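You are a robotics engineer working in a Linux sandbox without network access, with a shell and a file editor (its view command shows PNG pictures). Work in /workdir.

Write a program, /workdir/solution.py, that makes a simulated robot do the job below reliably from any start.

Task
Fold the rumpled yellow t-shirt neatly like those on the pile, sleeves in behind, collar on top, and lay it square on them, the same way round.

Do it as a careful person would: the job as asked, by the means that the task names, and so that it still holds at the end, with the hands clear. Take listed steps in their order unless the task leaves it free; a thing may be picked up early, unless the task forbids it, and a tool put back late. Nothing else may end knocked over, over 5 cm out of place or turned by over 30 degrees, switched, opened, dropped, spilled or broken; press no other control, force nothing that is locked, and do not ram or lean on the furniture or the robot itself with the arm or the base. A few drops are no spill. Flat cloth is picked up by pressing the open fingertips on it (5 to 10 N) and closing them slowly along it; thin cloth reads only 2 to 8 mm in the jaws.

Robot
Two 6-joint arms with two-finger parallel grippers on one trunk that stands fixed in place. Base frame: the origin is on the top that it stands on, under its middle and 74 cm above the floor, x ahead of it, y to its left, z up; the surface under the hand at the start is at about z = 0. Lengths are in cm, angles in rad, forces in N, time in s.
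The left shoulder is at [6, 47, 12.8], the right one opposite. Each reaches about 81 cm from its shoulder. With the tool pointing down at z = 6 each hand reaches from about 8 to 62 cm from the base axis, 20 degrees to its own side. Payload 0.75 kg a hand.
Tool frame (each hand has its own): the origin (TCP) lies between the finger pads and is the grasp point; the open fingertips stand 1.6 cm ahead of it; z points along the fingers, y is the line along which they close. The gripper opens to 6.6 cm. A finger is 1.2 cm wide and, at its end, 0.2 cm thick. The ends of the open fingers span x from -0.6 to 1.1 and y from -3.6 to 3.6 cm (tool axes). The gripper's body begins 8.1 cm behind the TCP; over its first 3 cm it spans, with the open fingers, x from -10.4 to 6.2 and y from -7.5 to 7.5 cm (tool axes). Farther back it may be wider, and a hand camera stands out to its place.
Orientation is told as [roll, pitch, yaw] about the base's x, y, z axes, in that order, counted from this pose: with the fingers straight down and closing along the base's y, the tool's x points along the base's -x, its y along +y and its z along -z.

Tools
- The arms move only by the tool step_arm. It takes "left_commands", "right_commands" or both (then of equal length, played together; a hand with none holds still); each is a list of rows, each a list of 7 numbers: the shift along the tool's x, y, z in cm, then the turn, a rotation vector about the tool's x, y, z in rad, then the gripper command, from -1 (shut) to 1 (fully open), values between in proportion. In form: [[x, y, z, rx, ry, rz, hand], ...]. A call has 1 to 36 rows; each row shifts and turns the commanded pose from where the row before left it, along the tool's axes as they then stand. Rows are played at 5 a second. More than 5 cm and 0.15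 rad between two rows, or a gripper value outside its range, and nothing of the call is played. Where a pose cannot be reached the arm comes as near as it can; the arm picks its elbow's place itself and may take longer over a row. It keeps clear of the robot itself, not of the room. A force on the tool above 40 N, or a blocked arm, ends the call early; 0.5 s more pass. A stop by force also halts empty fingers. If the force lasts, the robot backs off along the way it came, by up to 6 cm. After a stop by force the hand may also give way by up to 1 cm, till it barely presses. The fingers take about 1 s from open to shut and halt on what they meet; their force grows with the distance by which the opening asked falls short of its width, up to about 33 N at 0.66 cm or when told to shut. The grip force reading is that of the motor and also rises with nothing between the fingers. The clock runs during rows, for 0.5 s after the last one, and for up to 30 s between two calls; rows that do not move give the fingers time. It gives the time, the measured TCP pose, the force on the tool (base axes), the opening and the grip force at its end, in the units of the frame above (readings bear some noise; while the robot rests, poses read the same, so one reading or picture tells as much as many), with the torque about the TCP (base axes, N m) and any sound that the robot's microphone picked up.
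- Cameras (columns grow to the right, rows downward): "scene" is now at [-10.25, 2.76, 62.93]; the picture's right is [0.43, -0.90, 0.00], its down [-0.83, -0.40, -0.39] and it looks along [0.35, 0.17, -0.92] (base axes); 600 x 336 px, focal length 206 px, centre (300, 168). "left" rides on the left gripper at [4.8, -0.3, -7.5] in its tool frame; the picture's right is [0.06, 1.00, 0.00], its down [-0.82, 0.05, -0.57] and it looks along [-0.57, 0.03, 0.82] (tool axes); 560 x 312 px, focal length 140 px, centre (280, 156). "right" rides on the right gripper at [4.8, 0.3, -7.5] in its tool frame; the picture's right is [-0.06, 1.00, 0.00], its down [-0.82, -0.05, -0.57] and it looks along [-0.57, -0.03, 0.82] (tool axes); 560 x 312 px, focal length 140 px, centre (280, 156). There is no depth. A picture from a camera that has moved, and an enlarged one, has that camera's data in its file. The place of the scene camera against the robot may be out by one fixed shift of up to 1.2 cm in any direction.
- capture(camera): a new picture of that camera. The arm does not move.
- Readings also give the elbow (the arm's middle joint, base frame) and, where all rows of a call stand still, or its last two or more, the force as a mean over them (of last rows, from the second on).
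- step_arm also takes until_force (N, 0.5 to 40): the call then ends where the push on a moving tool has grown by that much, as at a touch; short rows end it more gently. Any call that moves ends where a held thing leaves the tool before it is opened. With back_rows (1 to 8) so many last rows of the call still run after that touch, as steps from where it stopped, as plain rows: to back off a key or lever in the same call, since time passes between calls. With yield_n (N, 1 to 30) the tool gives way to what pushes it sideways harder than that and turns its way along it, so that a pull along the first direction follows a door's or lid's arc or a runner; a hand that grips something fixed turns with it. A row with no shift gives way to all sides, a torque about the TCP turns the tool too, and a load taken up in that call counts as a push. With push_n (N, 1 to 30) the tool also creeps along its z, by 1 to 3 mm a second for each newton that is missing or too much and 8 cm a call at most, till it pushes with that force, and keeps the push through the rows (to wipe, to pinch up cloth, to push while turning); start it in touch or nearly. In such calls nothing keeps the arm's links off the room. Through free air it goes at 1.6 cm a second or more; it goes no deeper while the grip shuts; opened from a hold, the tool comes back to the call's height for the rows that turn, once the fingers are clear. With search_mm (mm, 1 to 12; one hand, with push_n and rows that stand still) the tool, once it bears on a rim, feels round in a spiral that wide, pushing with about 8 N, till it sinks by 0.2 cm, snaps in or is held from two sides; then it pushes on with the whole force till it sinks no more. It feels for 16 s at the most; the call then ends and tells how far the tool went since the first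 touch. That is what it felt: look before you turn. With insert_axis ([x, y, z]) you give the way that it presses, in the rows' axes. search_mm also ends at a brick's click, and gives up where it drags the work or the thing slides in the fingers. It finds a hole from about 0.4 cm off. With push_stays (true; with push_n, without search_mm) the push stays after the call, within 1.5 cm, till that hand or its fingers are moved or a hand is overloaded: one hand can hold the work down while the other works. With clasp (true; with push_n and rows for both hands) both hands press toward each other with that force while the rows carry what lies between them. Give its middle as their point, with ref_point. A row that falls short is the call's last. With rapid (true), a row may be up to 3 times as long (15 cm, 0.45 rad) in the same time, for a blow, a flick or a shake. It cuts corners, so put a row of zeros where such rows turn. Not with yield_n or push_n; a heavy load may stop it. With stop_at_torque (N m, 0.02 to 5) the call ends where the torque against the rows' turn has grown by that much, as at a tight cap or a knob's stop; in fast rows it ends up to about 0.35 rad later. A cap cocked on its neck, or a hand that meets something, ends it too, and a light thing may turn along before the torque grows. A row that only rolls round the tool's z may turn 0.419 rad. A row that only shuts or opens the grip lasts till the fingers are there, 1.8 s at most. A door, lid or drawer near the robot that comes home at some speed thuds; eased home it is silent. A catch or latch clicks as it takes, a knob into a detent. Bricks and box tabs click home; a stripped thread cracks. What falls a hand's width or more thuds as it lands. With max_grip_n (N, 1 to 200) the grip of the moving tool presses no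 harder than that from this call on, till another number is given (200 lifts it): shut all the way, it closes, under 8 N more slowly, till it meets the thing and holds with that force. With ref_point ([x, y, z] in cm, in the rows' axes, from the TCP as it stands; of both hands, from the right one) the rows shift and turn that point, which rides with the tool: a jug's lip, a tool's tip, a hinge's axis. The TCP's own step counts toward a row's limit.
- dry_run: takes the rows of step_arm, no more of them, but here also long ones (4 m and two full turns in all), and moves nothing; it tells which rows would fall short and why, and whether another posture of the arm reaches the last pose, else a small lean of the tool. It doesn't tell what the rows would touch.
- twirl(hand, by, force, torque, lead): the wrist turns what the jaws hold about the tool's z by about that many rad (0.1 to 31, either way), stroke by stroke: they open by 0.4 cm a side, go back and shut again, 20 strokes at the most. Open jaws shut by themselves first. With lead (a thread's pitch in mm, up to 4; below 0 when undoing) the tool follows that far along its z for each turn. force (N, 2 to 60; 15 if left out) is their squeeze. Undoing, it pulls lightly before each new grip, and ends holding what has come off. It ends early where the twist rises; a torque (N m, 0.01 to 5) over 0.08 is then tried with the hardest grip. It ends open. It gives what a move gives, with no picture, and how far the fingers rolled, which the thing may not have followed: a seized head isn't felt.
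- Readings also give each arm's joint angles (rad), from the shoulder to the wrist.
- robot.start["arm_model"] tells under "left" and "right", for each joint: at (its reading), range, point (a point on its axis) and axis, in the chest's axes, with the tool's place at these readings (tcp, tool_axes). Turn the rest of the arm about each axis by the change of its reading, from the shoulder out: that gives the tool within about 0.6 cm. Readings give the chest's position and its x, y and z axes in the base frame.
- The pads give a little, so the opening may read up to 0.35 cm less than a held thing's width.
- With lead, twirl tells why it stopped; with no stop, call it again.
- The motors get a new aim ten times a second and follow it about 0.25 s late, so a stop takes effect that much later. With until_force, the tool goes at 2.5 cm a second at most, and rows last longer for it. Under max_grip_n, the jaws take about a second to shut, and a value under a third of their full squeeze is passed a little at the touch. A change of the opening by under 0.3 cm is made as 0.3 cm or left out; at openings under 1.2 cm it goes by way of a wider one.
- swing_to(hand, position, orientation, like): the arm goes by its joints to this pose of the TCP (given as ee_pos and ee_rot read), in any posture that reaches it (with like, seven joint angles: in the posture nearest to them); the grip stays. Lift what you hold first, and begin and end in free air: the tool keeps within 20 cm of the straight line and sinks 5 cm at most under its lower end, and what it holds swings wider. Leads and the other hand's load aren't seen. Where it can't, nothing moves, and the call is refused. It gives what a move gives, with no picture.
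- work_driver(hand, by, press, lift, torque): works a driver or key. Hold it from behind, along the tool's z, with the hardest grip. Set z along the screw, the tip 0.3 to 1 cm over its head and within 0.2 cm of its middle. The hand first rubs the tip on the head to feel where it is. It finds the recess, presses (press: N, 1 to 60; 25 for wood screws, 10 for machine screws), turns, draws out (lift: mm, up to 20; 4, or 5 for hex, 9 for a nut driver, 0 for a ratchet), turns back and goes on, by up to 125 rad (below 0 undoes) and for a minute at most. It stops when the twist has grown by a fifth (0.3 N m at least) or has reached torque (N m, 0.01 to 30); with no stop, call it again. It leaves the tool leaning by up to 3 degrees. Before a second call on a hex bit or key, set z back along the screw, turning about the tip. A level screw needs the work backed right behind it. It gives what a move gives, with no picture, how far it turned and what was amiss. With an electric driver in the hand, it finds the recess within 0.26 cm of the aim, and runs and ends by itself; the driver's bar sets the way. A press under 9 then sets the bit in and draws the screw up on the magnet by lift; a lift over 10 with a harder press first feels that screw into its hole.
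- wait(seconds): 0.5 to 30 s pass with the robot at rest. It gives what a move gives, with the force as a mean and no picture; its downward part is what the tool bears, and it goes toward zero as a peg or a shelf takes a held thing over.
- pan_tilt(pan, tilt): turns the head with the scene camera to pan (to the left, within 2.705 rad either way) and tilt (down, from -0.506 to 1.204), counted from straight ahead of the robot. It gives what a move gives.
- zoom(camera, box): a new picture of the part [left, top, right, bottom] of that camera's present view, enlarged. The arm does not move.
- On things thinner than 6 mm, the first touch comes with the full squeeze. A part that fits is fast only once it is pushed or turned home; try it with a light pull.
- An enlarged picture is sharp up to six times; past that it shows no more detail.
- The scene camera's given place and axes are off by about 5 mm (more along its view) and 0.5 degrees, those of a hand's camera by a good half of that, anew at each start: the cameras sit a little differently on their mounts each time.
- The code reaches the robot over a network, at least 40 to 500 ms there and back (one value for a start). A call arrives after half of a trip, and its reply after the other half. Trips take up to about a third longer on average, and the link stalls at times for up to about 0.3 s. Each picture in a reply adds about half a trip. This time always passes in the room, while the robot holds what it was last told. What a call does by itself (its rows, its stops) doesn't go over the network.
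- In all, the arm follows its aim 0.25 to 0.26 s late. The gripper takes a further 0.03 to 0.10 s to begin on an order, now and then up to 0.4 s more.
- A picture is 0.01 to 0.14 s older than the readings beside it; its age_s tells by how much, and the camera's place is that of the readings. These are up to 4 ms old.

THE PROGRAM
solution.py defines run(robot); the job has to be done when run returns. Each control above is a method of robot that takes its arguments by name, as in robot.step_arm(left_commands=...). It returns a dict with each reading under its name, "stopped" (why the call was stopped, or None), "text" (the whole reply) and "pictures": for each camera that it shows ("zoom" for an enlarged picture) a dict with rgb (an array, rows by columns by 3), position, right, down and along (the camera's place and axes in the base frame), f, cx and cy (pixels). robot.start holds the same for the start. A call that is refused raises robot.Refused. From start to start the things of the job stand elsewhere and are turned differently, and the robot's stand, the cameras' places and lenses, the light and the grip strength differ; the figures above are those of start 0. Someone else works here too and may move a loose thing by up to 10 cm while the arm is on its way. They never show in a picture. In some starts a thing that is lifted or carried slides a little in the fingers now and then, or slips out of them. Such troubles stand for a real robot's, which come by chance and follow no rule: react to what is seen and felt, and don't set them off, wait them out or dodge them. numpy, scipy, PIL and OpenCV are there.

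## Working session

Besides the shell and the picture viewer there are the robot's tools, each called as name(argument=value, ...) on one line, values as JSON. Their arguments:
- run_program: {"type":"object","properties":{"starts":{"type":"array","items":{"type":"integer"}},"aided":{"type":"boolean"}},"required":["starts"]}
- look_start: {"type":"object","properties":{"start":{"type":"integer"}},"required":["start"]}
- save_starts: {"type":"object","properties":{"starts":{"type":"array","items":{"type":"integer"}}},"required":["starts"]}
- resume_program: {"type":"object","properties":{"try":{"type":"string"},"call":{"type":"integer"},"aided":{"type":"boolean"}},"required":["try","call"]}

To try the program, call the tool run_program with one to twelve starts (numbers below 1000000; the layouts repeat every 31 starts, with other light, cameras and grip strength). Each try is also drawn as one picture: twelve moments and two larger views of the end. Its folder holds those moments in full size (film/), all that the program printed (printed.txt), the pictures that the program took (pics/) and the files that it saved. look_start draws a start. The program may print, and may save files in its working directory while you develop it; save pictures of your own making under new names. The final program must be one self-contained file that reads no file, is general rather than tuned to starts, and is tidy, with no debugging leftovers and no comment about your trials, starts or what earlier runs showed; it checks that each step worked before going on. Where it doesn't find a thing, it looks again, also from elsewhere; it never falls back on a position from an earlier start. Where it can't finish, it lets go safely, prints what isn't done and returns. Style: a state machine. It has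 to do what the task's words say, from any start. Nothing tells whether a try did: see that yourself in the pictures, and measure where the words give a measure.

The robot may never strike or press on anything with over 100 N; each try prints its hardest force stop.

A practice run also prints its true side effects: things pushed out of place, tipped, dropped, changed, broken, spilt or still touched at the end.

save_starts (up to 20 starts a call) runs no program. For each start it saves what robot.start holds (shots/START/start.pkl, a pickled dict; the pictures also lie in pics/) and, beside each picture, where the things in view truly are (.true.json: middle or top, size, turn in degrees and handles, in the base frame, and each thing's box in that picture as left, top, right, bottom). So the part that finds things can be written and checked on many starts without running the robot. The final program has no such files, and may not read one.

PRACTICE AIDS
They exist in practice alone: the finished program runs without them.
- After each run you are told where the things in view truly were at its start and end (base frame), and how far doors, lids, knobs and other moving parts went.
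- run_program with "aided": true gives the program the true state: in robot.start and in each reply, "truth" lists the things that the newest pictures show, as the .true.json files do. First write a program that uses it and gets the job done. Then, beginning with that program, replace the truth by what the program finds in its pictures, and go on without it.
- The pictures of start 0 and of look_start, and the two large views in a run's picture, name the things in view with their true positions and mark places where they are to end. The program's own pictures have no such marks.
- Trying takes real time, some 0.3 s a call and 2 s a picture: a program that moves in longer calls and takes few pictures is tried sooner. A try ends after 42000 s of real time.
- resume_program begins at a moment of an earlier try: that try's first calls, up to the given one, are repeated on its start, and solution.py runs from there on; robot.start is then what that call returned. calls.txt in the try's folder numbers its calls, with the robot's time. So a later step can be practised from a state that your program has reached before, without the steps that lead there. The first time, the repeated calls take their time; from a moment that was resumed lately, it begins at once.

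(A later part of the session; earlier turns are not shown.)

```bash
cd /workdir; cat dev/variants.py; ls; ls old; wc -l src/*
```

```text
BASE = dict(air=0, verbose=1, TIME_LIMIT=260, LAST_RESTART=200, MOST_SETBACKS=3)
VAR = {}
dev
old
pics
runs
shots
solution.py
src
start0
view
sol013.py
sol017.py
sol_010.py
src013
src015
src016
src017
src019
src020
src025
src026
src027
src030
src031
src_010
src_011
src_012a
   190 src/a_geometry.py
   154 src/b_motion.py
   126 src/c_vision.py
   149 src/d_pattern.py
   302 src/e_room.py
   214 src/f_plan.py
   208 src/g_hands.py
   234 src/h_survey.py
   545 src/i_job.py
  2122 total
```

```bash
cd /workdir; cat src/f_plan.py; cat src/g_hands.py
```

```text
# ---------------------------------------------------------------- planning

TWIST_STEP = math.radians(10)
TWISTS = TWIST_STEP * np.arange(-14, 15)
TILTS = np.radians(np.arange(-30, 51, 5))
LEANS = turn([(0, 0, 0)] + [angle * at_height(direction(azimuth), 0.0) for angle in np.radians(np.arange(12, 100, 12))
                            for azimuth in np.radians(np.arange(0, 360, 20))])


def pose_costs(side, point, axes, pile, partner=None):
    """How awkward poses are: out of reach, or near the post, the pile, the table or the other hand."""
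    span, stoop, bend, forearm = arm_posture(side, point + 1.0 * UP, axes)
    roll = np.arctan2((forearm * axes[..., 1]).sum(-1), -(forearm * axes[..., 0]).sum(-1))
    cost = 8 * excess(span - WRIST_REACH + 0.3) + 0.1 * excess(span - 55) + 1000 * excess(stoop - STOOP + 0.02)
    cost += 100 * excess(bend - WRIST_BEND + 0.08)
    cost += 50 * excess(LEAST_DROOP + 0.1 - droop_of(forearm, axes)) + 30 * excess(np.abs(roll) - 2.5)
    hull = point + np.swapaxes(axes @ GRIPPER_HULL.T, -1, -2)
    arm = (point - HAND * axes[..., 2])[..., None, :] - forearm[..., None, :] * np.array([[0], [9], [18]])
    cost += 0.2 * excess(16 - np.linalg.norm(arm[..., 0, :2] - SHOULDER[side][:2], axis=-1))
    gap = np.minimum(post_distance(hull).min(-1), post_distance(arm).min(-1) - 3.5)
    cost += 0.5 * excess(5 - gap) + 15 * excess(POST_GAP - gap)
    cost += 5 * excess(1 - hull[..., 2].min(-1))
    if pile.distance(point) < 25 and point[2] < 25:
        cost += 5 * excess(2 - np.maximum(pile.distance(hull), hull[..., 2] - Pile.HEIGHT).min(-1))
    if partner is not None:
        middle = (point[:2] + partner[:2]) / 2
        cost += 3 * excess(((hull[..., :2] - middle) @ unit(partner[:2] - middle)).max(-1) + 2.0)
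    return cost + (1.0 if point[2] < 10 else 0.3) * (1 + axes[..., 2, 2]) + (point[2] < 10) * 2 * axes[..., 2, 1] ** 2


class Pinch:
    """Where the fingers are to pinch, and the heading of the line along which they close."""

    def __init__(self, point, closing, height=0.3, strictness=4.0):
        self.point, self.closing, self.strictness = at_height(point, height), closing, strictness


class Plan:
    """Poses for one hand or two along legs of points, so that the cloth in the fingers is twisted little.

    A hand starts with a Pinch or from the pose in which it holds cloth already. A leg gives each
    hand an array of points.
    """

    def __init__(self, pile, starts, legs, twist_cost=1.0):
        self.pile, self.twist_cost, sides = pile, twist_cost, list(starts)
        first = {side: start.point if isinstance(start, Pinch) else start[0] for side, start in starts.items()}
        lines = {side: np.vstack([first[side]] + [leg[side] for leg in legs]) for side in sides}
        ends = np.cumsum([0] + [len(leg[sides[0]]) for leg in legs])
        self.cost, poses = 0.0, {}
        for side in sides:
            cost, axes = self._axes_along(side, starts[side], lines[side], lines.get(OTHER[side]))
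            self.cost += cost
            poses[side] = list(zip(lines[side], axes))
        self.starts = {side: poses[side][0] for side in sides}
        self.legs = [{side: poses[side][a + 1:b + 1] for side in sides} for a, b in zip(ends, ends[1:])]

    def _axes_along(self, side, start, points, partners):
        """Chooses first the yaw at each point and then the lean, each time for the whole way at once."""
        pinching = isinstance(start, Pinch)
        if partners is None:
            partners, turns = [None] * len(points), np.zeros(len(points))
        else:
            turns = np.unwrap([heading(between) for between in partners - points])
        natural = (start.closing - QUARTER if pinching else yaw_of(start[1])) + turns - turns[0]
        bearings = np.unwrap([bearing(side, point) for point in points])
        yaws = list((bearings + wrapped(natural - bearings, TWIST_STEP))[:, None] + TWISTS)
        options = [LEANS @ tool_axes(yaw[:, None], 0.0) for yaw in yaws]
        if pinching:
            options[0] = tool_axes(yaws[0][:, None], TILTS)
            first = start.strictness * wrapped(yaws[0] - natural[0], math.pi) ** 2 + 0.15 * TWISTS ** 2
        else:
            yaws[0] = bearings[:1] + wrapped(natural[0] - bearings[0])
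            options[0], first = start[1][None, None], 0.0
        costs = [pose_costs(side, *stop) for stop in zip(points, options, itertools.repeat(self.pile), partners)]
        twists = [after - before[:, None] for before, after in zip(yaws, yaws[1:])]
        total, chosen = cheapest_chain(
            [first + costs[0].min(1)] + [0.35 * (cost.min(1) + 0.05 * TWISTS ** 2) for cost in costs[1:]],
            [3 * self.twist_cost * (twist - shared) ** 2 + 50 * excess(np.abs(twist) - 1)
             for twist, shared in zip(twists, np.diff(turns))])
        options = [option[index] for option, index in zip(options, chosen)]
        _, leans = cheapest_chain([cost[index] * (1 if k else 4) for k, (cost, index) in enumerate(zip(costs, chosen))],
                                  [6 * (1 - before[..., 2] @ after[..., 2].T) for before, after in zip(options, options[1:])])
        return total, [option[index] for option, index in zip(options, leans)]


class EdgePlan(Plan):
    """Poses for hands that hold folded cloth by its creases, each with one finger under it.

    A tool scoops rolled over its crease, swivelled or leaning along it if its arm needs that. Then it
    rolls on about the crease and pitches by up to droop as the cloth comes to hang, but it keeps the
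    crease from toeing in, which would buckle the fold. edge_of tells for each hand whether it holds
    the shirt's right crease (1) or its left one (-1); seats tells how hands sit that hold it already.
    """

    SEATS = [(15 * swivel ** 2 + 25 * lean ** 2,
              turn(way * swivel * UP) @ turn((0, -math.radians(32), 0)) @ turn((way * lean, 0, 0)) @ tool_axes(yaw, 0.0))
             for swivel, lean in np.radians([(0, 0), (12, 0), (24, 0), (0, 15), (12, 15), (0, 28), (12, 28)])
             for way in ((1, -1) if swivel or lean else (1,)) for yaw in (QUARTER, -QUARTER)]
    ROLL, PITCH, TOE = np.radians(np.mgrid[0:55:9, -75:16:15, -12:19:6].reshape(3, -1))

    def __init__(self, pile, starts, legs, edge_of, droop=0.0, seats=None):
        self.edge_of, self.droop, self.seats = edge_of, droop, dict(seats or {})
        super().__init__(pile, starts, legs)

    def _axes_along(self, side, start, points, partners):
        edge = self.edge_of[side]
        bends = (turn(np.outer(self.PITCH, (-edge, 0, 0))) @ turn(np.outer(self.TOE, -edge * UP))
                 @ turn(np.outer(self.ROLL, (0, -1, 0))))
        hanging = np.clip((points[:, 2] - points[-1, 2]) / 6, 0, 1)
        strains = [(10 + 20 * (share == 0)) * (self.PITCH + self.droop * share) ** 2 + 3 * (self.ROLL - 0.25) ** 2
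                   + (3 - 2 * share) * (15 * (self.TOE + 0.08) ** 2 + 100 * excess(self.TOE)) for share in hanging]
        if partners is None:
            partners, headings = [None] * len(points), [start.closing] * len(points)
            strains = [100 * (self.PITCH ** 2 + self.TOE ** 2 + self.ROLL ** 2)] * len(points)
        else:
            headings = [heading(between) for between in partners - points]
        best = math.inf, None, None
        for cost, seat in [self.seats[side]] if side in self.seats else self.SEATS:
            first = (turn(headings[0] * UP) @ seat if isinstance(start, Pinch) else start[1])[None]
            costs = [cost + pose_costs(side, points[0], first, self.pile, partners[0])]
            if costs[0] > best[0]:
                continue
            options = [first] + [turn(angle * UP) @ bends @ seat for angle in headings[1:]]
            costs += [0.35 * (pose_costs(side, point, option, self.pile, partner) + strain)
                      for point, option, partner, strain in list(zip(points, options, partners, strains))[1:]]
            if sum(each.min() for each in costs) > best[0]:
                continue
            steps = [3 - before.reshape(-1, 9) @ after.reshape(-1, 9).T for before, after in zip(options, options[1:])]
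            total, chosen = cheapest_chain(costs, [3 * step + 20 * excess(step - 1) for step in steps])
            best = min(best, (total, [option[index] for option, index in zip(options, chosen)], (cost, seat)), key=cost_of)
        total, axes, self.seats[side] = best
        return total, axes


def cost_of(option):
    return option[0]


def cheapest_chain(costs, step_costs):
    """One choice from each list of costs, so that they and the steps between them cost least: (cost, choices)."""
    total, came_from = costs[0], []
    for cost, step in zip(costs[1:], step_costs):
        ways = total[:, None] + step
        came_from.append(ways.argmin(0))
        total = ways.min(0) + cost
    chosen = [total.argmin()]
    for links in reversed(came_from):
        chosen.insert(0, links[chosen[0]])
    return float(total.min()), chosen


def slope_down(length, drag, end_height=1.2):
    """The profile, as (way still to go, height), on which hanging cloth of this length is laid down."""
    share = np.linspace(0, 1, 9)
    return np.stack([(length + drag) * (1 - share), end_height + (length + 2.5 - end_height) * (1 - share ** 1.35)], -1)


def lay_points(spot, way, profile):
    """The points of a hand that follows a profile along a way and ends above spot."""
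    return at_height(np.asarray(spot)[:2] - profile[:, :1] * way, profile[:, 1])


def post_gap(side, points, height):
    """How far ahead of the post an arm passes on its way to points at this height; negative if it passes behind."""
    shoulder = SHOULDER[side][:2]
    offset = points[..., :2] - shoulder
    post = POST_FOOT[:2] + np.multiply.outer((height + 8) / POST_TOP[2], (POST_TOP - POST_FOOT)[:2]) - shoulder
    share = np.clip((offset * post).sum(-1) / ((offset * offset).sum(-1) + 1e-6), 0, 1)
    nearest = share[..., None] * offset - post
    return np.linalg.norm(nearest, axis=-1) * np.where((share < 1) & (nearest[..., 0] < 0), -1, 1)


def detour(side, points):
    """The shifts that take points out of the zone above the shoulder and keep the arm off the post."""
    offset = points[..., :2] - SHOULDER[side][:2]
    shift = unit(offset) * np.maximum(20 - np.linalg.norm(offset, axis=-1, keepdims=True), 0)
    shift[..., 0] += 1.2 * np.maximum(15 - post_gap(side, points, points[..., 2]), 0)
    return at_height(shift, 0.0)


def with_detour(ways, weights):
    """The ways of two hands, shifted alike as far as either of them needs it."""
    left, right = (detour(side, ways[side]) for side in SIDES)
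    shift = np.where(np.abs(left) > np.abs(right), left, right) * np.reshape(weights, (-1, 1))
    return {side: way + shift for side, way in ways.items()}


def lift_points(starts, ends, count=6):
    """Ways on which two hands rise early, turn about each other and keep the cloth between them spread."""
    share = np.linspace(0, 1, count + 1)[1:]
    first, last = (pair["left"] - pair["right"] for pair in (starts, ends))
    angles = heading(first) + share ** 1.5 * wrapped(heading(last) - heading(first))
    spans = np.interp(share, (0, 1), (np.linalg.norm(first[:2]), np.linalg.norm(last[:2])))
    start, end = sum(starts.values()) / 2, sum(ends.values()) / 2
    middles = start + (end - start) * np.stack([share ** 1.5, share ** 1.5, 1 - (1 - share) ** 2], -1)
    ways = {side: middles + at_height(SIGN[side] * spans[:, None] / 2 * direction(angles), 0.0) for side in SIDES}
    ways = {side: way + np.outer(SIGN[side] * share * last[2] / 2, UP) for side, way in ways.items()}
    return with_detour(ways, np.minimum(3 * (1 - share), 1))


def hang_points(starts, ends):
    """Ways on which two hands lift cloth from their pinches into a hang."""
    raised = {side: at_height(starts[side], max(starts[side][2], 3) + 1) for side in SIDES}
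    lift = lift_points(raised, ends)
    return {side: np.vstack([raised[side], lift[side]]) for side in SIDES}


def hang_and_lay(starts, ends, way, profile):
    """Two legs: from the pinches up into a hang, and from there down along a profile to the ends."""
    lay = {side: lay_points(ends[side], way, profile) for side in SIDES}
    return [hang_points(starts, {side: lay[side][0] for side in SIDES}), {side: lay[side][1:] for side in SIDES}]


# ---------------------------------------------------------------- handling cloth

class Hands:
    """Pinches cloth, carries it and lets go of it."""

    TRAVEL_HEIGHT, HOVER_HEIGHT, TRIAL_LIFT = 13.0, 2.6, 2.8
    PINCH_FORCE, SPREAD_FORCE, DRIFT = 8.6, 4.0, 0.4
    SCOOP_FORCE, SCOOP_BIAS, ROCK = 9.0, 0.01, 0.3
    LAYER, PACKET_LAYERS, RELIEF = 0.078, 8, ((34, 44), (0.25, 0.0))
    REST = {side: outward(side, (33, 47 * SIGN[side], 24), 0.0) for side in SIDES}

    def __init__(self, arms):
        self.arms, self.relief = arms, 0.0

    def _route(self, side, point, axes):
        """A way to a pose above the things on the table, turning the wrist the way that is free."""
        start, start_axes = self.arms.aim[side]
        start = at_height(start, max(start[2], self.TRAVEL_HEIGHT))
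        end = at_height(point, max(point[2] + 2, self.TRAVEL_HEIGHT) if point[2] < self.TRAVEL_HEIGHT else point[2])
        middle = (start + end) / 2
        middle[0] = max(middle[0], min(20.0, 34.0 - abs(middle[1])))
        middle += detour(side, middle)
        twists = [wrapped(yaw_of(each) - bearing(side, place)) for place, each in ((start, start_axes), (end, axes))]
        lean = (lean_of(start_axes) + lean_of(axes)) / 2
        halfway = turn(lean) @ tool_axes(bearing(side, middle) + sum(twists) / 2, 0.0)
        return [(start, start_axes), (middle, halfway), (end, axes), (point, axes)]

    def go(self, poses, openings=None):
        self.arms.move({side: self._route(side, *pose) for side, pose in poses.items()}, openings=openings)

    def park(self):
        """Takes the hands out of the camera's view, keeping most of their twist."""
        poses = {}
        for side in SIDES:
            (point, axes), rest = self.arms.aim[side], self.REST[side][0]
            if np.linalg.norm(point - rest) > 1:
                twist = np.clip(wrapped(yaw_of(axes) - bearing(side, point)), -1.6, 1.6)
                poses[side] = rest, tool_axes(bearing(side, rest) + twist, 0.0)
        if poses:
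            self.go(poses)

    def pinch(self, poses, opening, both_layers=()):
        """Pinches cloth up into a ridge and lifts that a little; a hand that gets too little tries again, wider and harder.

        The hands named in both_layers need the shirt's front and its back in the ridge.
        """
        arms = self.arms
        for attempt in range(3):
            hover = {side: (point + self.HOVER_HEIGHT * UP, axes) for side, (point, axes) in poses.items()}
            if attempt:
                self.set_down({side: point[2] for side, (point, _) in poses.items()})
                self.spread_and_let_go(poses, opening)
                opening = min(opening + 1.0, FULL_OPENING)
                arms.move({side: [pose] for side, pose in hover.items()}, 2.0, dict.fromkeys(poses, opening))
            else:
                self.go(hover, dict.fromkeys(poses, opening))
            self._touch({side: point for side, (point, _) in poses.items()})
            self._press(poses, self.PINCH_FORCE + 1.5 * attempt)
            arms.work_fingers(dict.fromkeys(poses, 0.0), 3 + round(opening / 2))
            arms.flush()
            arms.queue({side: [(at_height(arms.aim[side][0], arms.place(side)[2] + self.TRIAL_LIFT), None)] for side in poses}, 1.5)
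            arms.pause(poses, 1)
            arms.flush()
            poses = {side: pose for side, pose in poses.items()
                     if not arms.holds_cloth(side) or side in both_layers and arms.width(side) < 3 * self.LAYER}
            if not poses:
                return
        if not all(map(arms.holds_cloth, poses)):
            raise Setback("the fingers did not catch the cloth")

    @staticmethod
    def _fingers(axes):
        """For a tool that is rolled over a crease: the way from its lower finger to the upper one, and into the cloth."""
        upwards = np.sign(axes[2, 1]) * axes[:, 1]
        return upwards, unit(at_height(upwards + axes[:, 2], 0.0))

    def scoop(self, side, point, axes):
        """Pins folded cloth at a point with the inner finger, while the outer one sweeps its edge up against it.

        The hand first rocks from one finger to the other to feel at which roll both bear. It rolls on
        as they close, so that the outer one stays on the table, and ends with the given axes. Near the
        shoulder, and after a jam, that finger is relieved, for there friction draws it into the table.
        Tells whether the hand holds all the layers.
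        """
        arms = self.arms
        upwards = self._fingers(axes)[0]
        away, last_roll = unit(np.cross(UP, upwards)), math.asin(upwards[2])

        def posed(gap, roll):
            rolled = turn((last_roll - min(roll, last_roll)) * away) @ axes
            return point - gap / 2 * self._fingers(rolled)[0], rolled

        start, rolled = posed(FULL_OPENING, self.ROCK)
        self.go({side: (start + (self.HOVER_HEIGHT + 2.5) * UP, rolled)}, {side: FULL_OPENING})
        arms.move({side: [(start + (self.HOVER_HEIGHT + 1) * UP, None)]})
        self._touch({side: start + (1.7 + 0.85 * abs(axes[2, 0])) * UP})
        heights, aims = [], []
        for roll in (self.ROCK, 0.0):
            arms.queue({side: [(arms.aim[side][0], posed(FULL_OPENING, roll)[1])]})
            self._press([side], self.SCOOP_FORCE)
            arms.flush()
            heights.append(arms.place(side)[2])
            aims.append(arms.aim[side][0])
        level = np.clip(self.ROCK / 2 + (heights[1] - heights[0]) / FULL_OPENING + self.SCOOP_BIAS, 0.05, self.ROCK)
        offset = aims[0] - (self.ROCK - level) * FULL_OPENING / 2 * UP - posed(FULL_OPENING, level)[0]
        thickness = 0.3 + 1.1 * self.PACKET_LAYERS * self.LAYER
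        relief = self.relief + np.interp(np.linalg.norm((point - SHOULDER[side])[:2]), *self.RELIEF)
        for gap in np.linspace(FULL_OPENING, 1.0, 9):
            place, rolled = posed(gap, level + math.asin((thickness - relief) / gap) - math.asin(thickness / FULL_OPENING))
            arms.queue({side: [(place + offset, rolled)]}, openings={side: gap})
        for _ in range(2):
            arms.work_fingers({side: 0.0}, 2)
        try:
            arms.flush()
        except Setback:
            self.relief = min(self.relief + 0.15, 0.45)
            raise
        return arms.holds_cloth(side) and arms.width(side) > (self.PACKET_LAYERS - 1) * self.LAYER

    def slide_out(self, sides):
        """Opens the upper fingers and draws the lower ones out from under the creases."""
        ways = {side: self._fingers(self.arms.aim[side][1]) for side in sides}
        self.arms.work_fingers(dict.fromkeys(sides, 1.6), 2, {side: 0.5 * upwards for side, (upwards, _) in ways.items()})
        self.arms.pause(sides, 1)
        self.arms.work_fingers(dict.fromkeys(sides, 4.0), 4,
                               {side: 1.4 * upwards - 4.5 * inwards + 1.2 * UP for side, (upwards, inwards) in ways.items()})
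        self._lift_off(sides)

    def _touch(self, points):
        """Lowers the hovering fingertips onto the cloth, allowing for their lag and their drift from the shoulder."""
        arms = self.arms
        points = {side: point - at_height(self.DRIFT * direction(bearing(side, point)), 0.0) for side, point in points.items()}
        if max(np.linalg.norm(arms.lag(side)[:2]) for side in points) > 1.0:
            arms.move({side: [(at_height(point - arms.lag(side), arms.aim[side][0][2] - 0.7), None)]
                       for side, point in points.items()})
        arms.move({side: [(point - arms.lag(side) + rise * UP, None) for rise in (0.9, -0.1 - 5 * give(side, point))]
                   for side, point in points.items()}, 1.5)

    def _press(self, sides, force):
        """Feels its way down till the fingertips bear on something, and queues the rest of the push."""
        arms = self.arms
        for attempt in range(4):
            arms.queue({side: [(arms.aim[side][0] - UP * np.clip(
                (force - arms.push(side)) * give(side, arms.aim[side][0]), -0.3, 1.0), None)] for side in sides})
            if attempt == 3 or all(arms.push(side) > 0.35 * force for side in sides):
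                return arms.pause(sides, 1)
            arms.flush()

    def carry(self, leg, speed, rest=0):
        """Takes the held cloth along a leg of a plan, lets it come to rest and makes sure that it is still held."""
        self.arms.queue(leg, speed)
        self.arms.pause(leg, rest)
        self.arms.flush()
        if not all(self.arms.holds_cloth(side) for side in leg):
            raise Setback("the cloth slipped out of the fingers")

    def lay(self, leg, speed, exact=1):
        """Carries along a leg, making up for the joints' lag on so many of its last points."""
        count = len(leg["left"])
        if count > exact:
            self.carry({side: poses[:-exact] for side, poses in leg.items()}, speed)
        for first in range(count - exact, count, 2):
            lags = {side: np.clip(self.arms.lag(side), -2.5, 2.5) for side in leg}
            self.carry({side: [(point - lags[side], axes) for point, axes in poses[first:first + 2]]
                        for side, poses in leg.items()}, speed if first + 2 < count else min(speed, 2.0))

    def settle(self, points):
        """Corrects what the hands' last move has left over."""
        errors = {side: np.clip(self.arms.place(side) - point, -1.5, 1.5) for side, point in points.items()}
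        if max(map(np.linalg.norm, errors.values())) > 0.5:
            self.arms.queue({side: [(self.arms.aim[side][0] - error, None)] for side, error in errors.items()}, 1.0)

    def let_go(self, sides, opening=3.5, sweep=(0.0, 0.0)):
        """Opens and lifts the fingers, which first sweep the pinched ridge flat if asked."""
        self.arms.work_fingers(dict.fromkeys(sides, opening), 2)
        self.arms.pause(sides, 2)
        self._lift_off(sides, sweep)

    def _lift_off(self, sides, sweep=(0.0, 0.0)):
        arms = self.arms
        swept = {side: arms.aim[side][0] + at_height(sweep, 0.0) for side in sides}
        arms.queue({side: [(point, None), (point + 3 * UP - 2 * arms.aim[side][1][:, 2], None)]
                    for side, point in swept.items()}, 2.0)
        arms.flush()

    def withdraw(self, side):
        """Opens a hand wherever it has got to and takes it to its rest by the joints."""
        arms = self.arms
        arms.work_fingers({side: 3.5}, 2)
        arms.pause([side], 2)
        with contextlib.suppress(Setback):
            arms.move({side: [(at_height(arms.aim[side][0], max(arms.aim[side][0][2], self.TRAVEL_HEIGHT)), None)]})
        arms.resync()
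        arms.swing(side, *self.REST[side])

    def set_down(self, heights):
        """Queues the lowering of hands till their fingertips bear lightly on something at these heights."""
        arms = self.arms
        arms.queue({side: [(arms.aim[side][0] - (arms.place(side)[2] - height + self.SPREAD_FORCE * give(
            side, arms.aim[side][0])) * UP, None)] for side, height in heights.items()}, 1.0)

    def spread_and_let_go(self, sides, opening, shift=(0.0, 0.0)):
        """Opens fingers whose tips bear on the cloth, which draws the pinched ridge out again, and lifts them."""
        self.arms.work_fingers(dict.fromkeys(sides, opening), 3 + round(opening / 2), dict.fromkeys(sides, at_height(shift, 0.0)))
        self.arms.pause(sides, 1)
        self._lift_off(sides)
```

```bash
cd /workdir; sed -n 1,330p src/i_job.py
```

```text
# ---------------------------------------------------------------- the job

class State(enum.Enum):
    CALIBRATE = "calibrate"
    ASSESS = "assess"
    SHAKE_OUT = "shake_out"
    LAY_BY_SHOULDERS = "lay_by_shoulders"
    LAY_BY_HEM = "lay_by_hem"
    FOLD_SIDES = "fold_sides"
    FOLD_IN_HALF = "fold_in_half"
    SHIFT_PACKET = "shift_packet"
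    LAY_ON_PILE = "lay_on_pile"
    CHECK_PILE = "check_pile"
    TAKE_OFF_PILE = "take_off_pile"
    RECOVER = "recover"
    DONE = "done"
    GIVE_UP = "give_up"


class Job:
    """The state machine: each state is a method that returns the next one."""

    TIME_LIMIT, LAST_RESTART, WORST_PLAN = 900.0, 560.0, 80.0
    MOST_SETBACKS, MOST_LAYS, MOST_REFOLDS, MOST_SHIFTS, MOST_MISSES = 12, 4, 2, 2, 4
    HEAD_POSES = ((Eyes.PAN, Eyes.TILT), (0.6, 1.15), (-0.6, 1.15), (0.0, 0.85))
    THICKNESS = {State.FOLD_SIDES: 0.8, State.FOLD_IN_HALF: 1.4}
    FOLDED = (State.FOLD_SIDES, State.FOLD_IN_HALF)
    FINISHING = (State.FOLD_IN_HALF, State.SHIFT_PACKET, State.LAY_ON_PILE)
    INSTEAD = {State.FOLD_SIDES: State.LAY_BY_SHOULDERS, State.FOLD_IN_HALF: State.FOLD_SIDES,
               State.SHIFT_PACKET: State.LAY_ON_PILE, State.SHAKE_OUT: State.RECOVER}
    SHORTEST_DIAGONAL = 39.5
    FOLD_OPENING, STRETCH = 4.4, 1.1
    RELEASE, SWEEP = 1.5, 3.0
    HALF_OPENING, HALF_INSET, HALF_SURPLUS = 5.0, 2.0, 0.9
    SCOOP_DEPTHS, SPREAD, DROOP, OVERRUN = (4.3, 5.2, 5.8), 0.8, 0.65, 0.6
    LANDINGS = ((0.0, 1.0, 0.0), (4.0, 0.8, 0.0), (10.0, 0.8, 1.0), (20.0, 0.65, 1.3))
    TOP_HEIGHT, TOP_PRINT = Pile.HEIGHT + 2.6, np.array([0.0, -3.0])

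    def __init__(self, robot):
        self.robot = robot
        self.arms = Arms(robot)
        self.hands = Hands(self.arms)
        self.eyes = Eyes(robot)
        self.survey = self.sight = None
        self.collar = self.hem = self.trunk = self.laid_in = None
        self.face_up, self.sides_to_fold = False, {}
        self.last_move = None
        self.shakes = self.lays = self.refolds = self.packets = self.shifts = self.misses = self.setbacks = 0

    def run(self, state=State.CALIBRATE):
        while state not in (State.DONE, State.GIVE_UP):
            try:
                state = getattr(self, state.value)()
            except (Setback, self.robot.Refused) as setback:
                print(f"{state.value}: {setback}")
                state = self._after(setback, state)
        getattr(self, state.value)()

    def _after(self, setback, state):
        """A shirt that lies out of the hands' reach is laid elsewhere; after other setbacks they are freed first."""
        self.setbacks += 1
        if self.setbacks > self.MOST_SETBACKS:
            return State.GIVE_UP
        if not isinstance(setback, OutOfReach) or any(map(self.arms.holds_cloth, SIDES)) or state is State.TAKE_OFF_PILE:
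            return State.RECOVER
        if state is State.FOLD_SIDES and self.last_move in self.FOLDED:
            return State.SHAKE_OUT
        return self.INSTEAD.get(state, State.SHAKE_OUT)

    # ---- looking

    def calibrate(self):
        """Finds how the scene camera sits by looking at the shut fingertips."""
        eyes, sightings = self.eyes, []
        eyes.turn_head()
        self.hands.go(Hands.REST, dict.fromkeys(SIDES, 0.0))
        backdrop = eyes.capture()
        for x, y, tilt in ((18, 28, 0.6), (45, 25, 0.1)):
            self.hands.go({side: outward(side, (x, y * SIGN[side], 11), tilt) for side in SIDES})
            for side in SIDES:
                tip, axes = self.arms.pose(side)
                picture = eyes.enlarge(tip, 7)
                pixel = fingertip_pixel(View(picture), backdrop, tip, axes)
                if pixel is not None:
                    sightings.append((picture, tip, pixel))
        if len(sightings) > 1:
            eyes.correction = camera_correction(sightings)[0]
        eyes.calibrated = True
        return State.ASSESS

    def look(self, height):
        """Finds the pile, the table and the shirt, turning the head elsewhere for what does not show."""
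        eyes = self.eyes
        self.hands.park()
        self.sight = None
        for index, head in enumerate(self.HEAD_POSES):
            if index:
                eyes.turn_head(*head)
            eyes.capture()
            eyes.find_pile()
            if eyes.pile is not None:
                if self.survey is None or eyes.pile.shift_from(self.survey.pile) > 2:
                    eyes.table = Table(eyes.overview)
                    self.survey = Survey(eyes)
                self.sight = eyes.find_shirt(height)
            if self.sight is not None:
                break
        if index:
            eyes.turn_head()
            eyes.capture()
        if eyes.pile is None:
            raise Setback("the pile is nowhere to be seen")

    def assess(self):
        """Looks at how the shirt lies and chooses the next move."""
        self.look(self.THICKNESS.get(self.last_move, CLOTH_HEIGHT))
        if self.sight is None:
            raise Setback("the shirt is nowhere to be seen")
        state = self._judge_packet() if self.last_move is State.FOLD_IN_HALF else None
        if state is None and self.last_move in self.FOLDED:
            state = self._judge_strip()
        state = state or self._judge_spread()
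        return State.GIVE_UP if self.arms.reading["time"] > self.TIME_LIMIT and state not in self.FINISHING else state

    def _late(self):
        """Whether there is no time left to begin afresh."""
        return self.arms.reading["time"] > self.LAST_RESTART

    def _judge_spread(self):
        """The next move for a shirt that is not folded: folding, if one of its sides lies straight, else spreading."""
        sight, former, hems = self.sight, self.collar, likely_hems(self.sight.silhouette)
        self.collar = sight.collar_above_print(10) or sight.front_collar() or sight.neck_opposite(hems)
        self.face_up = self.collar is not None
        if self.face_up and sight.print_middle is not None:
            self.sides_to_fold = self._straight_sides()
            if self.sides_to_fold:
                return State.FOLD_SIDES
        elif not self.face_up and sight.silhouette.area > 750:
            self.collar = self._find_collar(former)
            self.face_up = self.collar is not None and sight.area_of(sight.print, self.collar, (0, -14), (8, 9)) > 2
        self.hem = self._find_hem(hems)
        if self.lays >= self.MOST_LAYS or self.last_move in self.FOLDED or (self.collar is None and self.hem is None):
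            return State.SHAKE_OUT
        hem_next = self.last_move is State.LAY_BY_SHOULDERS and self.hem is not None and self.survey.suits_hem()
        return State.LAY_BY_HEM if self.collar is None or hem_next else State.LAY_BY_SHOULDERS

    def _straight_sides(self):
        """The sides along which the shirt lies smooth and at its full length, each with its fault and its trunk."""
        sight, found = self.sight, {}
        for way in (1, -1):
            trunk = sight.trunk(self.collar, way)
            side, hem = trunk.sides[way], trunk.hem
            fault = max((LENGTH - trunk.length) / 2.4, side.roughness / 0.8, abs(side.slope) / 0.2, hem.roughness / 0.8,
                        abs(hem.slope) / 0.2, abs(trunk.frame.local(sight.print_middle)[0]) / 2.0, sight.wrinkles(trunk) / 25,
                        (sight.silhouette.distance(trunk.frame.world((way * 10.5, -4))) + 2.5) / 2.0)
            if side.seen and hem.seen and fault < 1 + 0.3 * max(self.lays - 1, 0):
                found[way] = fault, trunk
        return found

    def _find_collar(self, former):
        """The collar by its outline alone; a poorer likeness will do where the last move should have left it."""
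        expected = [] if former is None else [former.origin]
        if self.last_move is State.SHAKE_OUT:
            expected += [self.laid_in.world(on_diagonal((0, 0), way)) for way in (1, -1)]
        for error, collar in self.sight.collars():
            if error < (0.42 if any(np.linalg.norm(collar.origin - spot) < 8 for spot in expected) else 0.26):
                return collar
        return None

    def _find_hem(self, hems):
        """The frame and width of the likeliest hem, or None; a poorer one will do where the last move should have left it."""
        expected = {State.LAY_BY_SHOULDERS: -LENGTH, State.LAY_BY_HEM: -LENGTH, State.SHAKE_OUT: -31}.get(self.last_move)
        if expected is not None:
            spot = self.laid_in.world((0, expected))
            hems = [(doubt - 5 * (np.linalg.norm(frame.origin - spot) < 9), frame, width) for doubt, frame, width in hems]
        doubt, *hem = min(hems, key=cost_of, default=[math.inf])
        return hem if doubt < 3.5 else None

    def _folded_trunk(self):
        """Finds the trunk of a shirt that lies about as it was folded; tells whether it did."""
        neck = self.sight.neck(self.laid_in.angle)
        if neck is not None:
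            self.trunk = self.sight.trunk(neck)
            self.collar, self.face_up = self.trunk.frame, True
        return neck is not None

    def _off_centre(self):
        """How far the collar and the print lie from midway between the creases."""
        trunk = self.trunk
        return abs(trunk.reach(1, -5) - trunk.reach(-1, -5) - trunk.frame.local(self.sight.print_middle)[0]) / 2

    def _judge_strip(self):
        """The next move for a shirt whose sides have been folded, or None if it has to be spread out again."""
        if not self._folded_trunk() or self.trunk.length < 39 or self.trunk.hem.roughness > 1.5:
            return None
        trunk = self.trunk
        faults = {way: max(abs(trunk.reach(way, -5) - CREASE) / 2.1, abs(trunk.reach(way, -40) - HEM_CREASE) / 3.0,
                           trunk.sides[way].bulge / 1.7) for way in (1, -1)}
        self.sides_to_fold = {way: (fault, trunk) for way, fault in faults.items() if fault < 1}
        worst = max(*faults.values(), abs(trunk.width(-5) - 2 * Pile.HALF_SIZE[0]) / 2.0, (trunk.width(-40) - 2 * CREASE) / 1.5,
                    self._off_centre() / 1.5, self.sight.wrinkles(trunk) / 45)
        if worst < 1 + 0.1 * self.refolds + 0.5 * self._late():
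            return State.FOLD_IN_HALF
        return State.FOLD_SIDES if self.sides_to_fold and self.refolds < self.MOST_REFOLDS else None

    def _judge_packet(self):
        """The next move if the shirt lies folded in half and fit for the pile, else None."""
        if not self._folded_trunk():
            return None
        trunk = self.trunk
        faults = [abs(trunk.top + trunk.length - 2 * Pile.HALF_SIZE[1]) / 2.6, abs(trunk.hem.slope) / 0.15]
        faults += [abs(trunk.width(-4) - 2 * Pile.HALF_SIZE[0]) / 2.4, abs(trunk.width(-18) - 2 * Pile.HALF_SIZE[0]) / 3.0]
        faults += [side.bulge / 1.4 for side in trunk.sides.values()]
        faults += [self._off_centre() / 1.8, self.sight.fit_print(trunk.frame.angle)[1] / 0.27]
        begun = self.shifts or self.misses
        if max(faults) > 1 + 0.1 * (self.packets - 1) + 0.2 * bool(begun) + self._late() or self.misses >= self.MOST_MISSES:
            return None
        stay, = self.survey.packet(trunk.frame, self._inside_creases(GRIP_FROM_FOLD - trunk.length, 0), np.zeros((1, 2)))
        cramped = min(map(cost_of, self._shifts().values())) < stay
        return State.SHIFT_PACKET if cramped and self.shifts < self.MOST_SHIFTS else State.LAY_ON_PILE

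    # ---- spreading the shirt out

    def _cheapest(self, options, kind=Plan):
        """The plan, and what goes with it, of the least awkward option: a cost, the arguments of a plan and more."""
        total, best = math.inf, None
        for cost, arguments, *more in sorted(options, key=cost_of):
            if cost < total:
                plan = kind(self.eyes.pile, *arguments)
                if cost + plan.cost < total and plan.cost < self.WORST_PLAN:
                    total, best = cost + plan.cost, (plan, *more)
        if best is None:
            raise OutOfReach("the hands cannot work there")
        return best

    def shake_out(self):
        """Spreads the shirt out anew, beginning with a corner that stands out."""
        silhouette = self.sight.silhouette
        radii = np.linalg.norm(silhouette.outline - silhouette.centre, axis=1)
        tips = sorted(tips_of(silhouette), key=lambda tip: -np.roll(radii, 20 - tip[0])[:41].mean())
        if not tips:
            raise Setback("no corner of the shirt shows")
        index, inwards, _ = tips[max(self.shakes - 1, 0) % min(3, len(tips))]
        return self._shake_from(Pinch(silhouette.outline[index] + 2.3 * inwards, heading(inwards) + QUARTER, 0.4, 0.7))

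    def take_off_pile(self):
        """Spreads a shirt that lies badly on the pile out anew."""
        frame, middle = self.eyes.pile.frame, self.sight.print_middle
        spot = frame.local(frame.origin if middle is None else middle)
        return self._shake_from(Pinch(frame.world(np.clip(spot, -5, 5)), frame.angle, Pile.HEIGHT + 1.2, 0.2))

    def _shake_from(self, corner):
        """Hangs the shirt from this corner, takes its lowest corner too and lays it out between the two.

        Corners that lie less than a diagonal apart are the two cuffs; it is then hung from the second one first.
        """
        self.shakes, self.lays, self.refolds, self.collar = self.shakes + 1, 0, 0, None
        for cuff in (-1, 1):
            first, trail = self._draw_trail(corner, cuff)
            corner = self._far_end(trail)
            span = min(np.linalg.norm(self.arms.place(first) - corner.point) + 4, 51)
            if span > self.SHORTEST_DIAGONAL or cuff == 1:
                break
            self.hands.let_go([first])
            self.hands.park()
        second, options = OTHER[first], []
        for way in (1, -1):
            spots = across((way * span / 2, 0), first)
            cost, frame = self.survey.diagonal(first, way, cuff)
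            legs = hang_and_lay({first: self.arms.aim[first][0], second: corner.point},
                                {side: frame.world(spot) for side, spot in spots.items()}, frame.v, DIAGONAL_SLOPE)
            options.append((cost, ({first: self.arms.aim[first], second: corner}, legs, 0.3), frame))
        plan, self.laid_in = self._cheapest(options)
        self.hands.pinch({second: plan.starts[second]}, 3.2)
        self.hands.carry(plan.legs[0], 4.0, rest=3)
        self.hands.carry(plan.legs[1], 3.5)
        self.hands.let_go(SIDES)
        return State.ASSESS

    def _far_end(self, trail):
        """The pinch at the far end of the trailing shirt."""
        self.eyes.capture()
        sight = self.eyes.find_shirt()
        if sight is None:
            raise Setback("the trailing shirt does not show")
        cloth = sight.silhouette.grid.points()[sight.silhouette.mask]
        tip = cloth[trail.local(cloth)[:, 1].argmin()]
        inwards = unit(cloth[np.linalg.norm(cloth - tip, axis=1) < 4].mean(0) - tip)
        return Pinch(tip + 2.0 * inwards, heading(inwards) + QUARTER, strictness=1)

    def _draw_trail(self, pinch, cuff):
        """Lifts the shirt by a pinch, presumably on this cuff, and draws it over the table; tells the hand and where."""
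        options = []
        for side in SIDES:
            cost, frame = self.survey.trail(side, cuff)
            lay = lay_points(frame.origin, frame.v, TRAIL_SLOPE)
            lift = np.array([pinch.point + 14 * UP, at_height((3 * pinch.point + lay[0]) / 4, 38 + pinch.point[2]), lay[0]])
            plan = {side: pinch}, [{side: lift}, {side: lay[1:]}], 0.1
            options.append((cost + 4 * (SIGN[side] * self.eyes.pile.frame.origin[1] > 0), plan, side, frame))
        plan, side, frame = self._cheapest(options)
        self.hands.pinch(plan.starts, 4.0)
        self.last_move, self.laid_in = State.SHAKE_OUT, frame
        self.hands.carry(plan.legs[0], 4.5, rest=3)
        self.hands.carry(plan.legs[1], 4.0)
        return side, frame

    def lay_by_shoulders(self):
        """Hangs the shirt from its shoulders and lays it down face up; one that is tucked in is pinched near the neck."""
        collar, silhouette, pinches = self.collar, self.sight.silhouette, []
        for way in (1, -1):
            seam, inwards = np.array([way * 12.5, -2.8]), unit([-way * 0.45, -1])
            outside = silhouette.distance(collar.world(seam))
            edge = seam if outside < -2 else collar.local(silhouette.nearest_edge(collar.world(seam)))
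            spot = NECK_SPOT * (way, 1) if outside > 3.3 else edge + 1.8 * inwards
            pinches.append(Pinch(collar.world(spot), collar.angle - QUARTER + heading(inwards), strictness=2))
        half_span = min(np.linalg.norm(pinches[0].point - pinches[1].point) / 2 + 0.9, SHOULDER_SPOT[0])
        return self._lay_sheet(State.LAY_BY_SHOULDERS, pinches, self.face_up, half_span)

    def lay_by_hem(self):
        """Hangs the shirt from the corners of its hem and lays it down face up."""
        frame, width = self.hem
        face_up = self.sight.area_of(self.sight.print, frame, (0, LENGTH - PRINT_DEPTH), (9, 9)) > 10
        pinches = [Pinch(frame.world((way * (width / 2 - 2.3), 1.7)), frame.angle, strictness=3) for way in (1, -1)]
        return self._lay_sheet(State.LAY_BY_HEM, pinches, face_up, min(width / 2 - 0.8, CORNER_SPOT[0]))

    def _lay_sheet(self, move, pinches, face_up, half_span):
        """Lifts the shirt by two pinches, the first on its right as it lies, and draws it out over the table."""
        spot, way = (SHOULDER_SPOT, 1) if move is State.LAY_BY_SHOULDERS else (CORNER_SPOT, -1)
```

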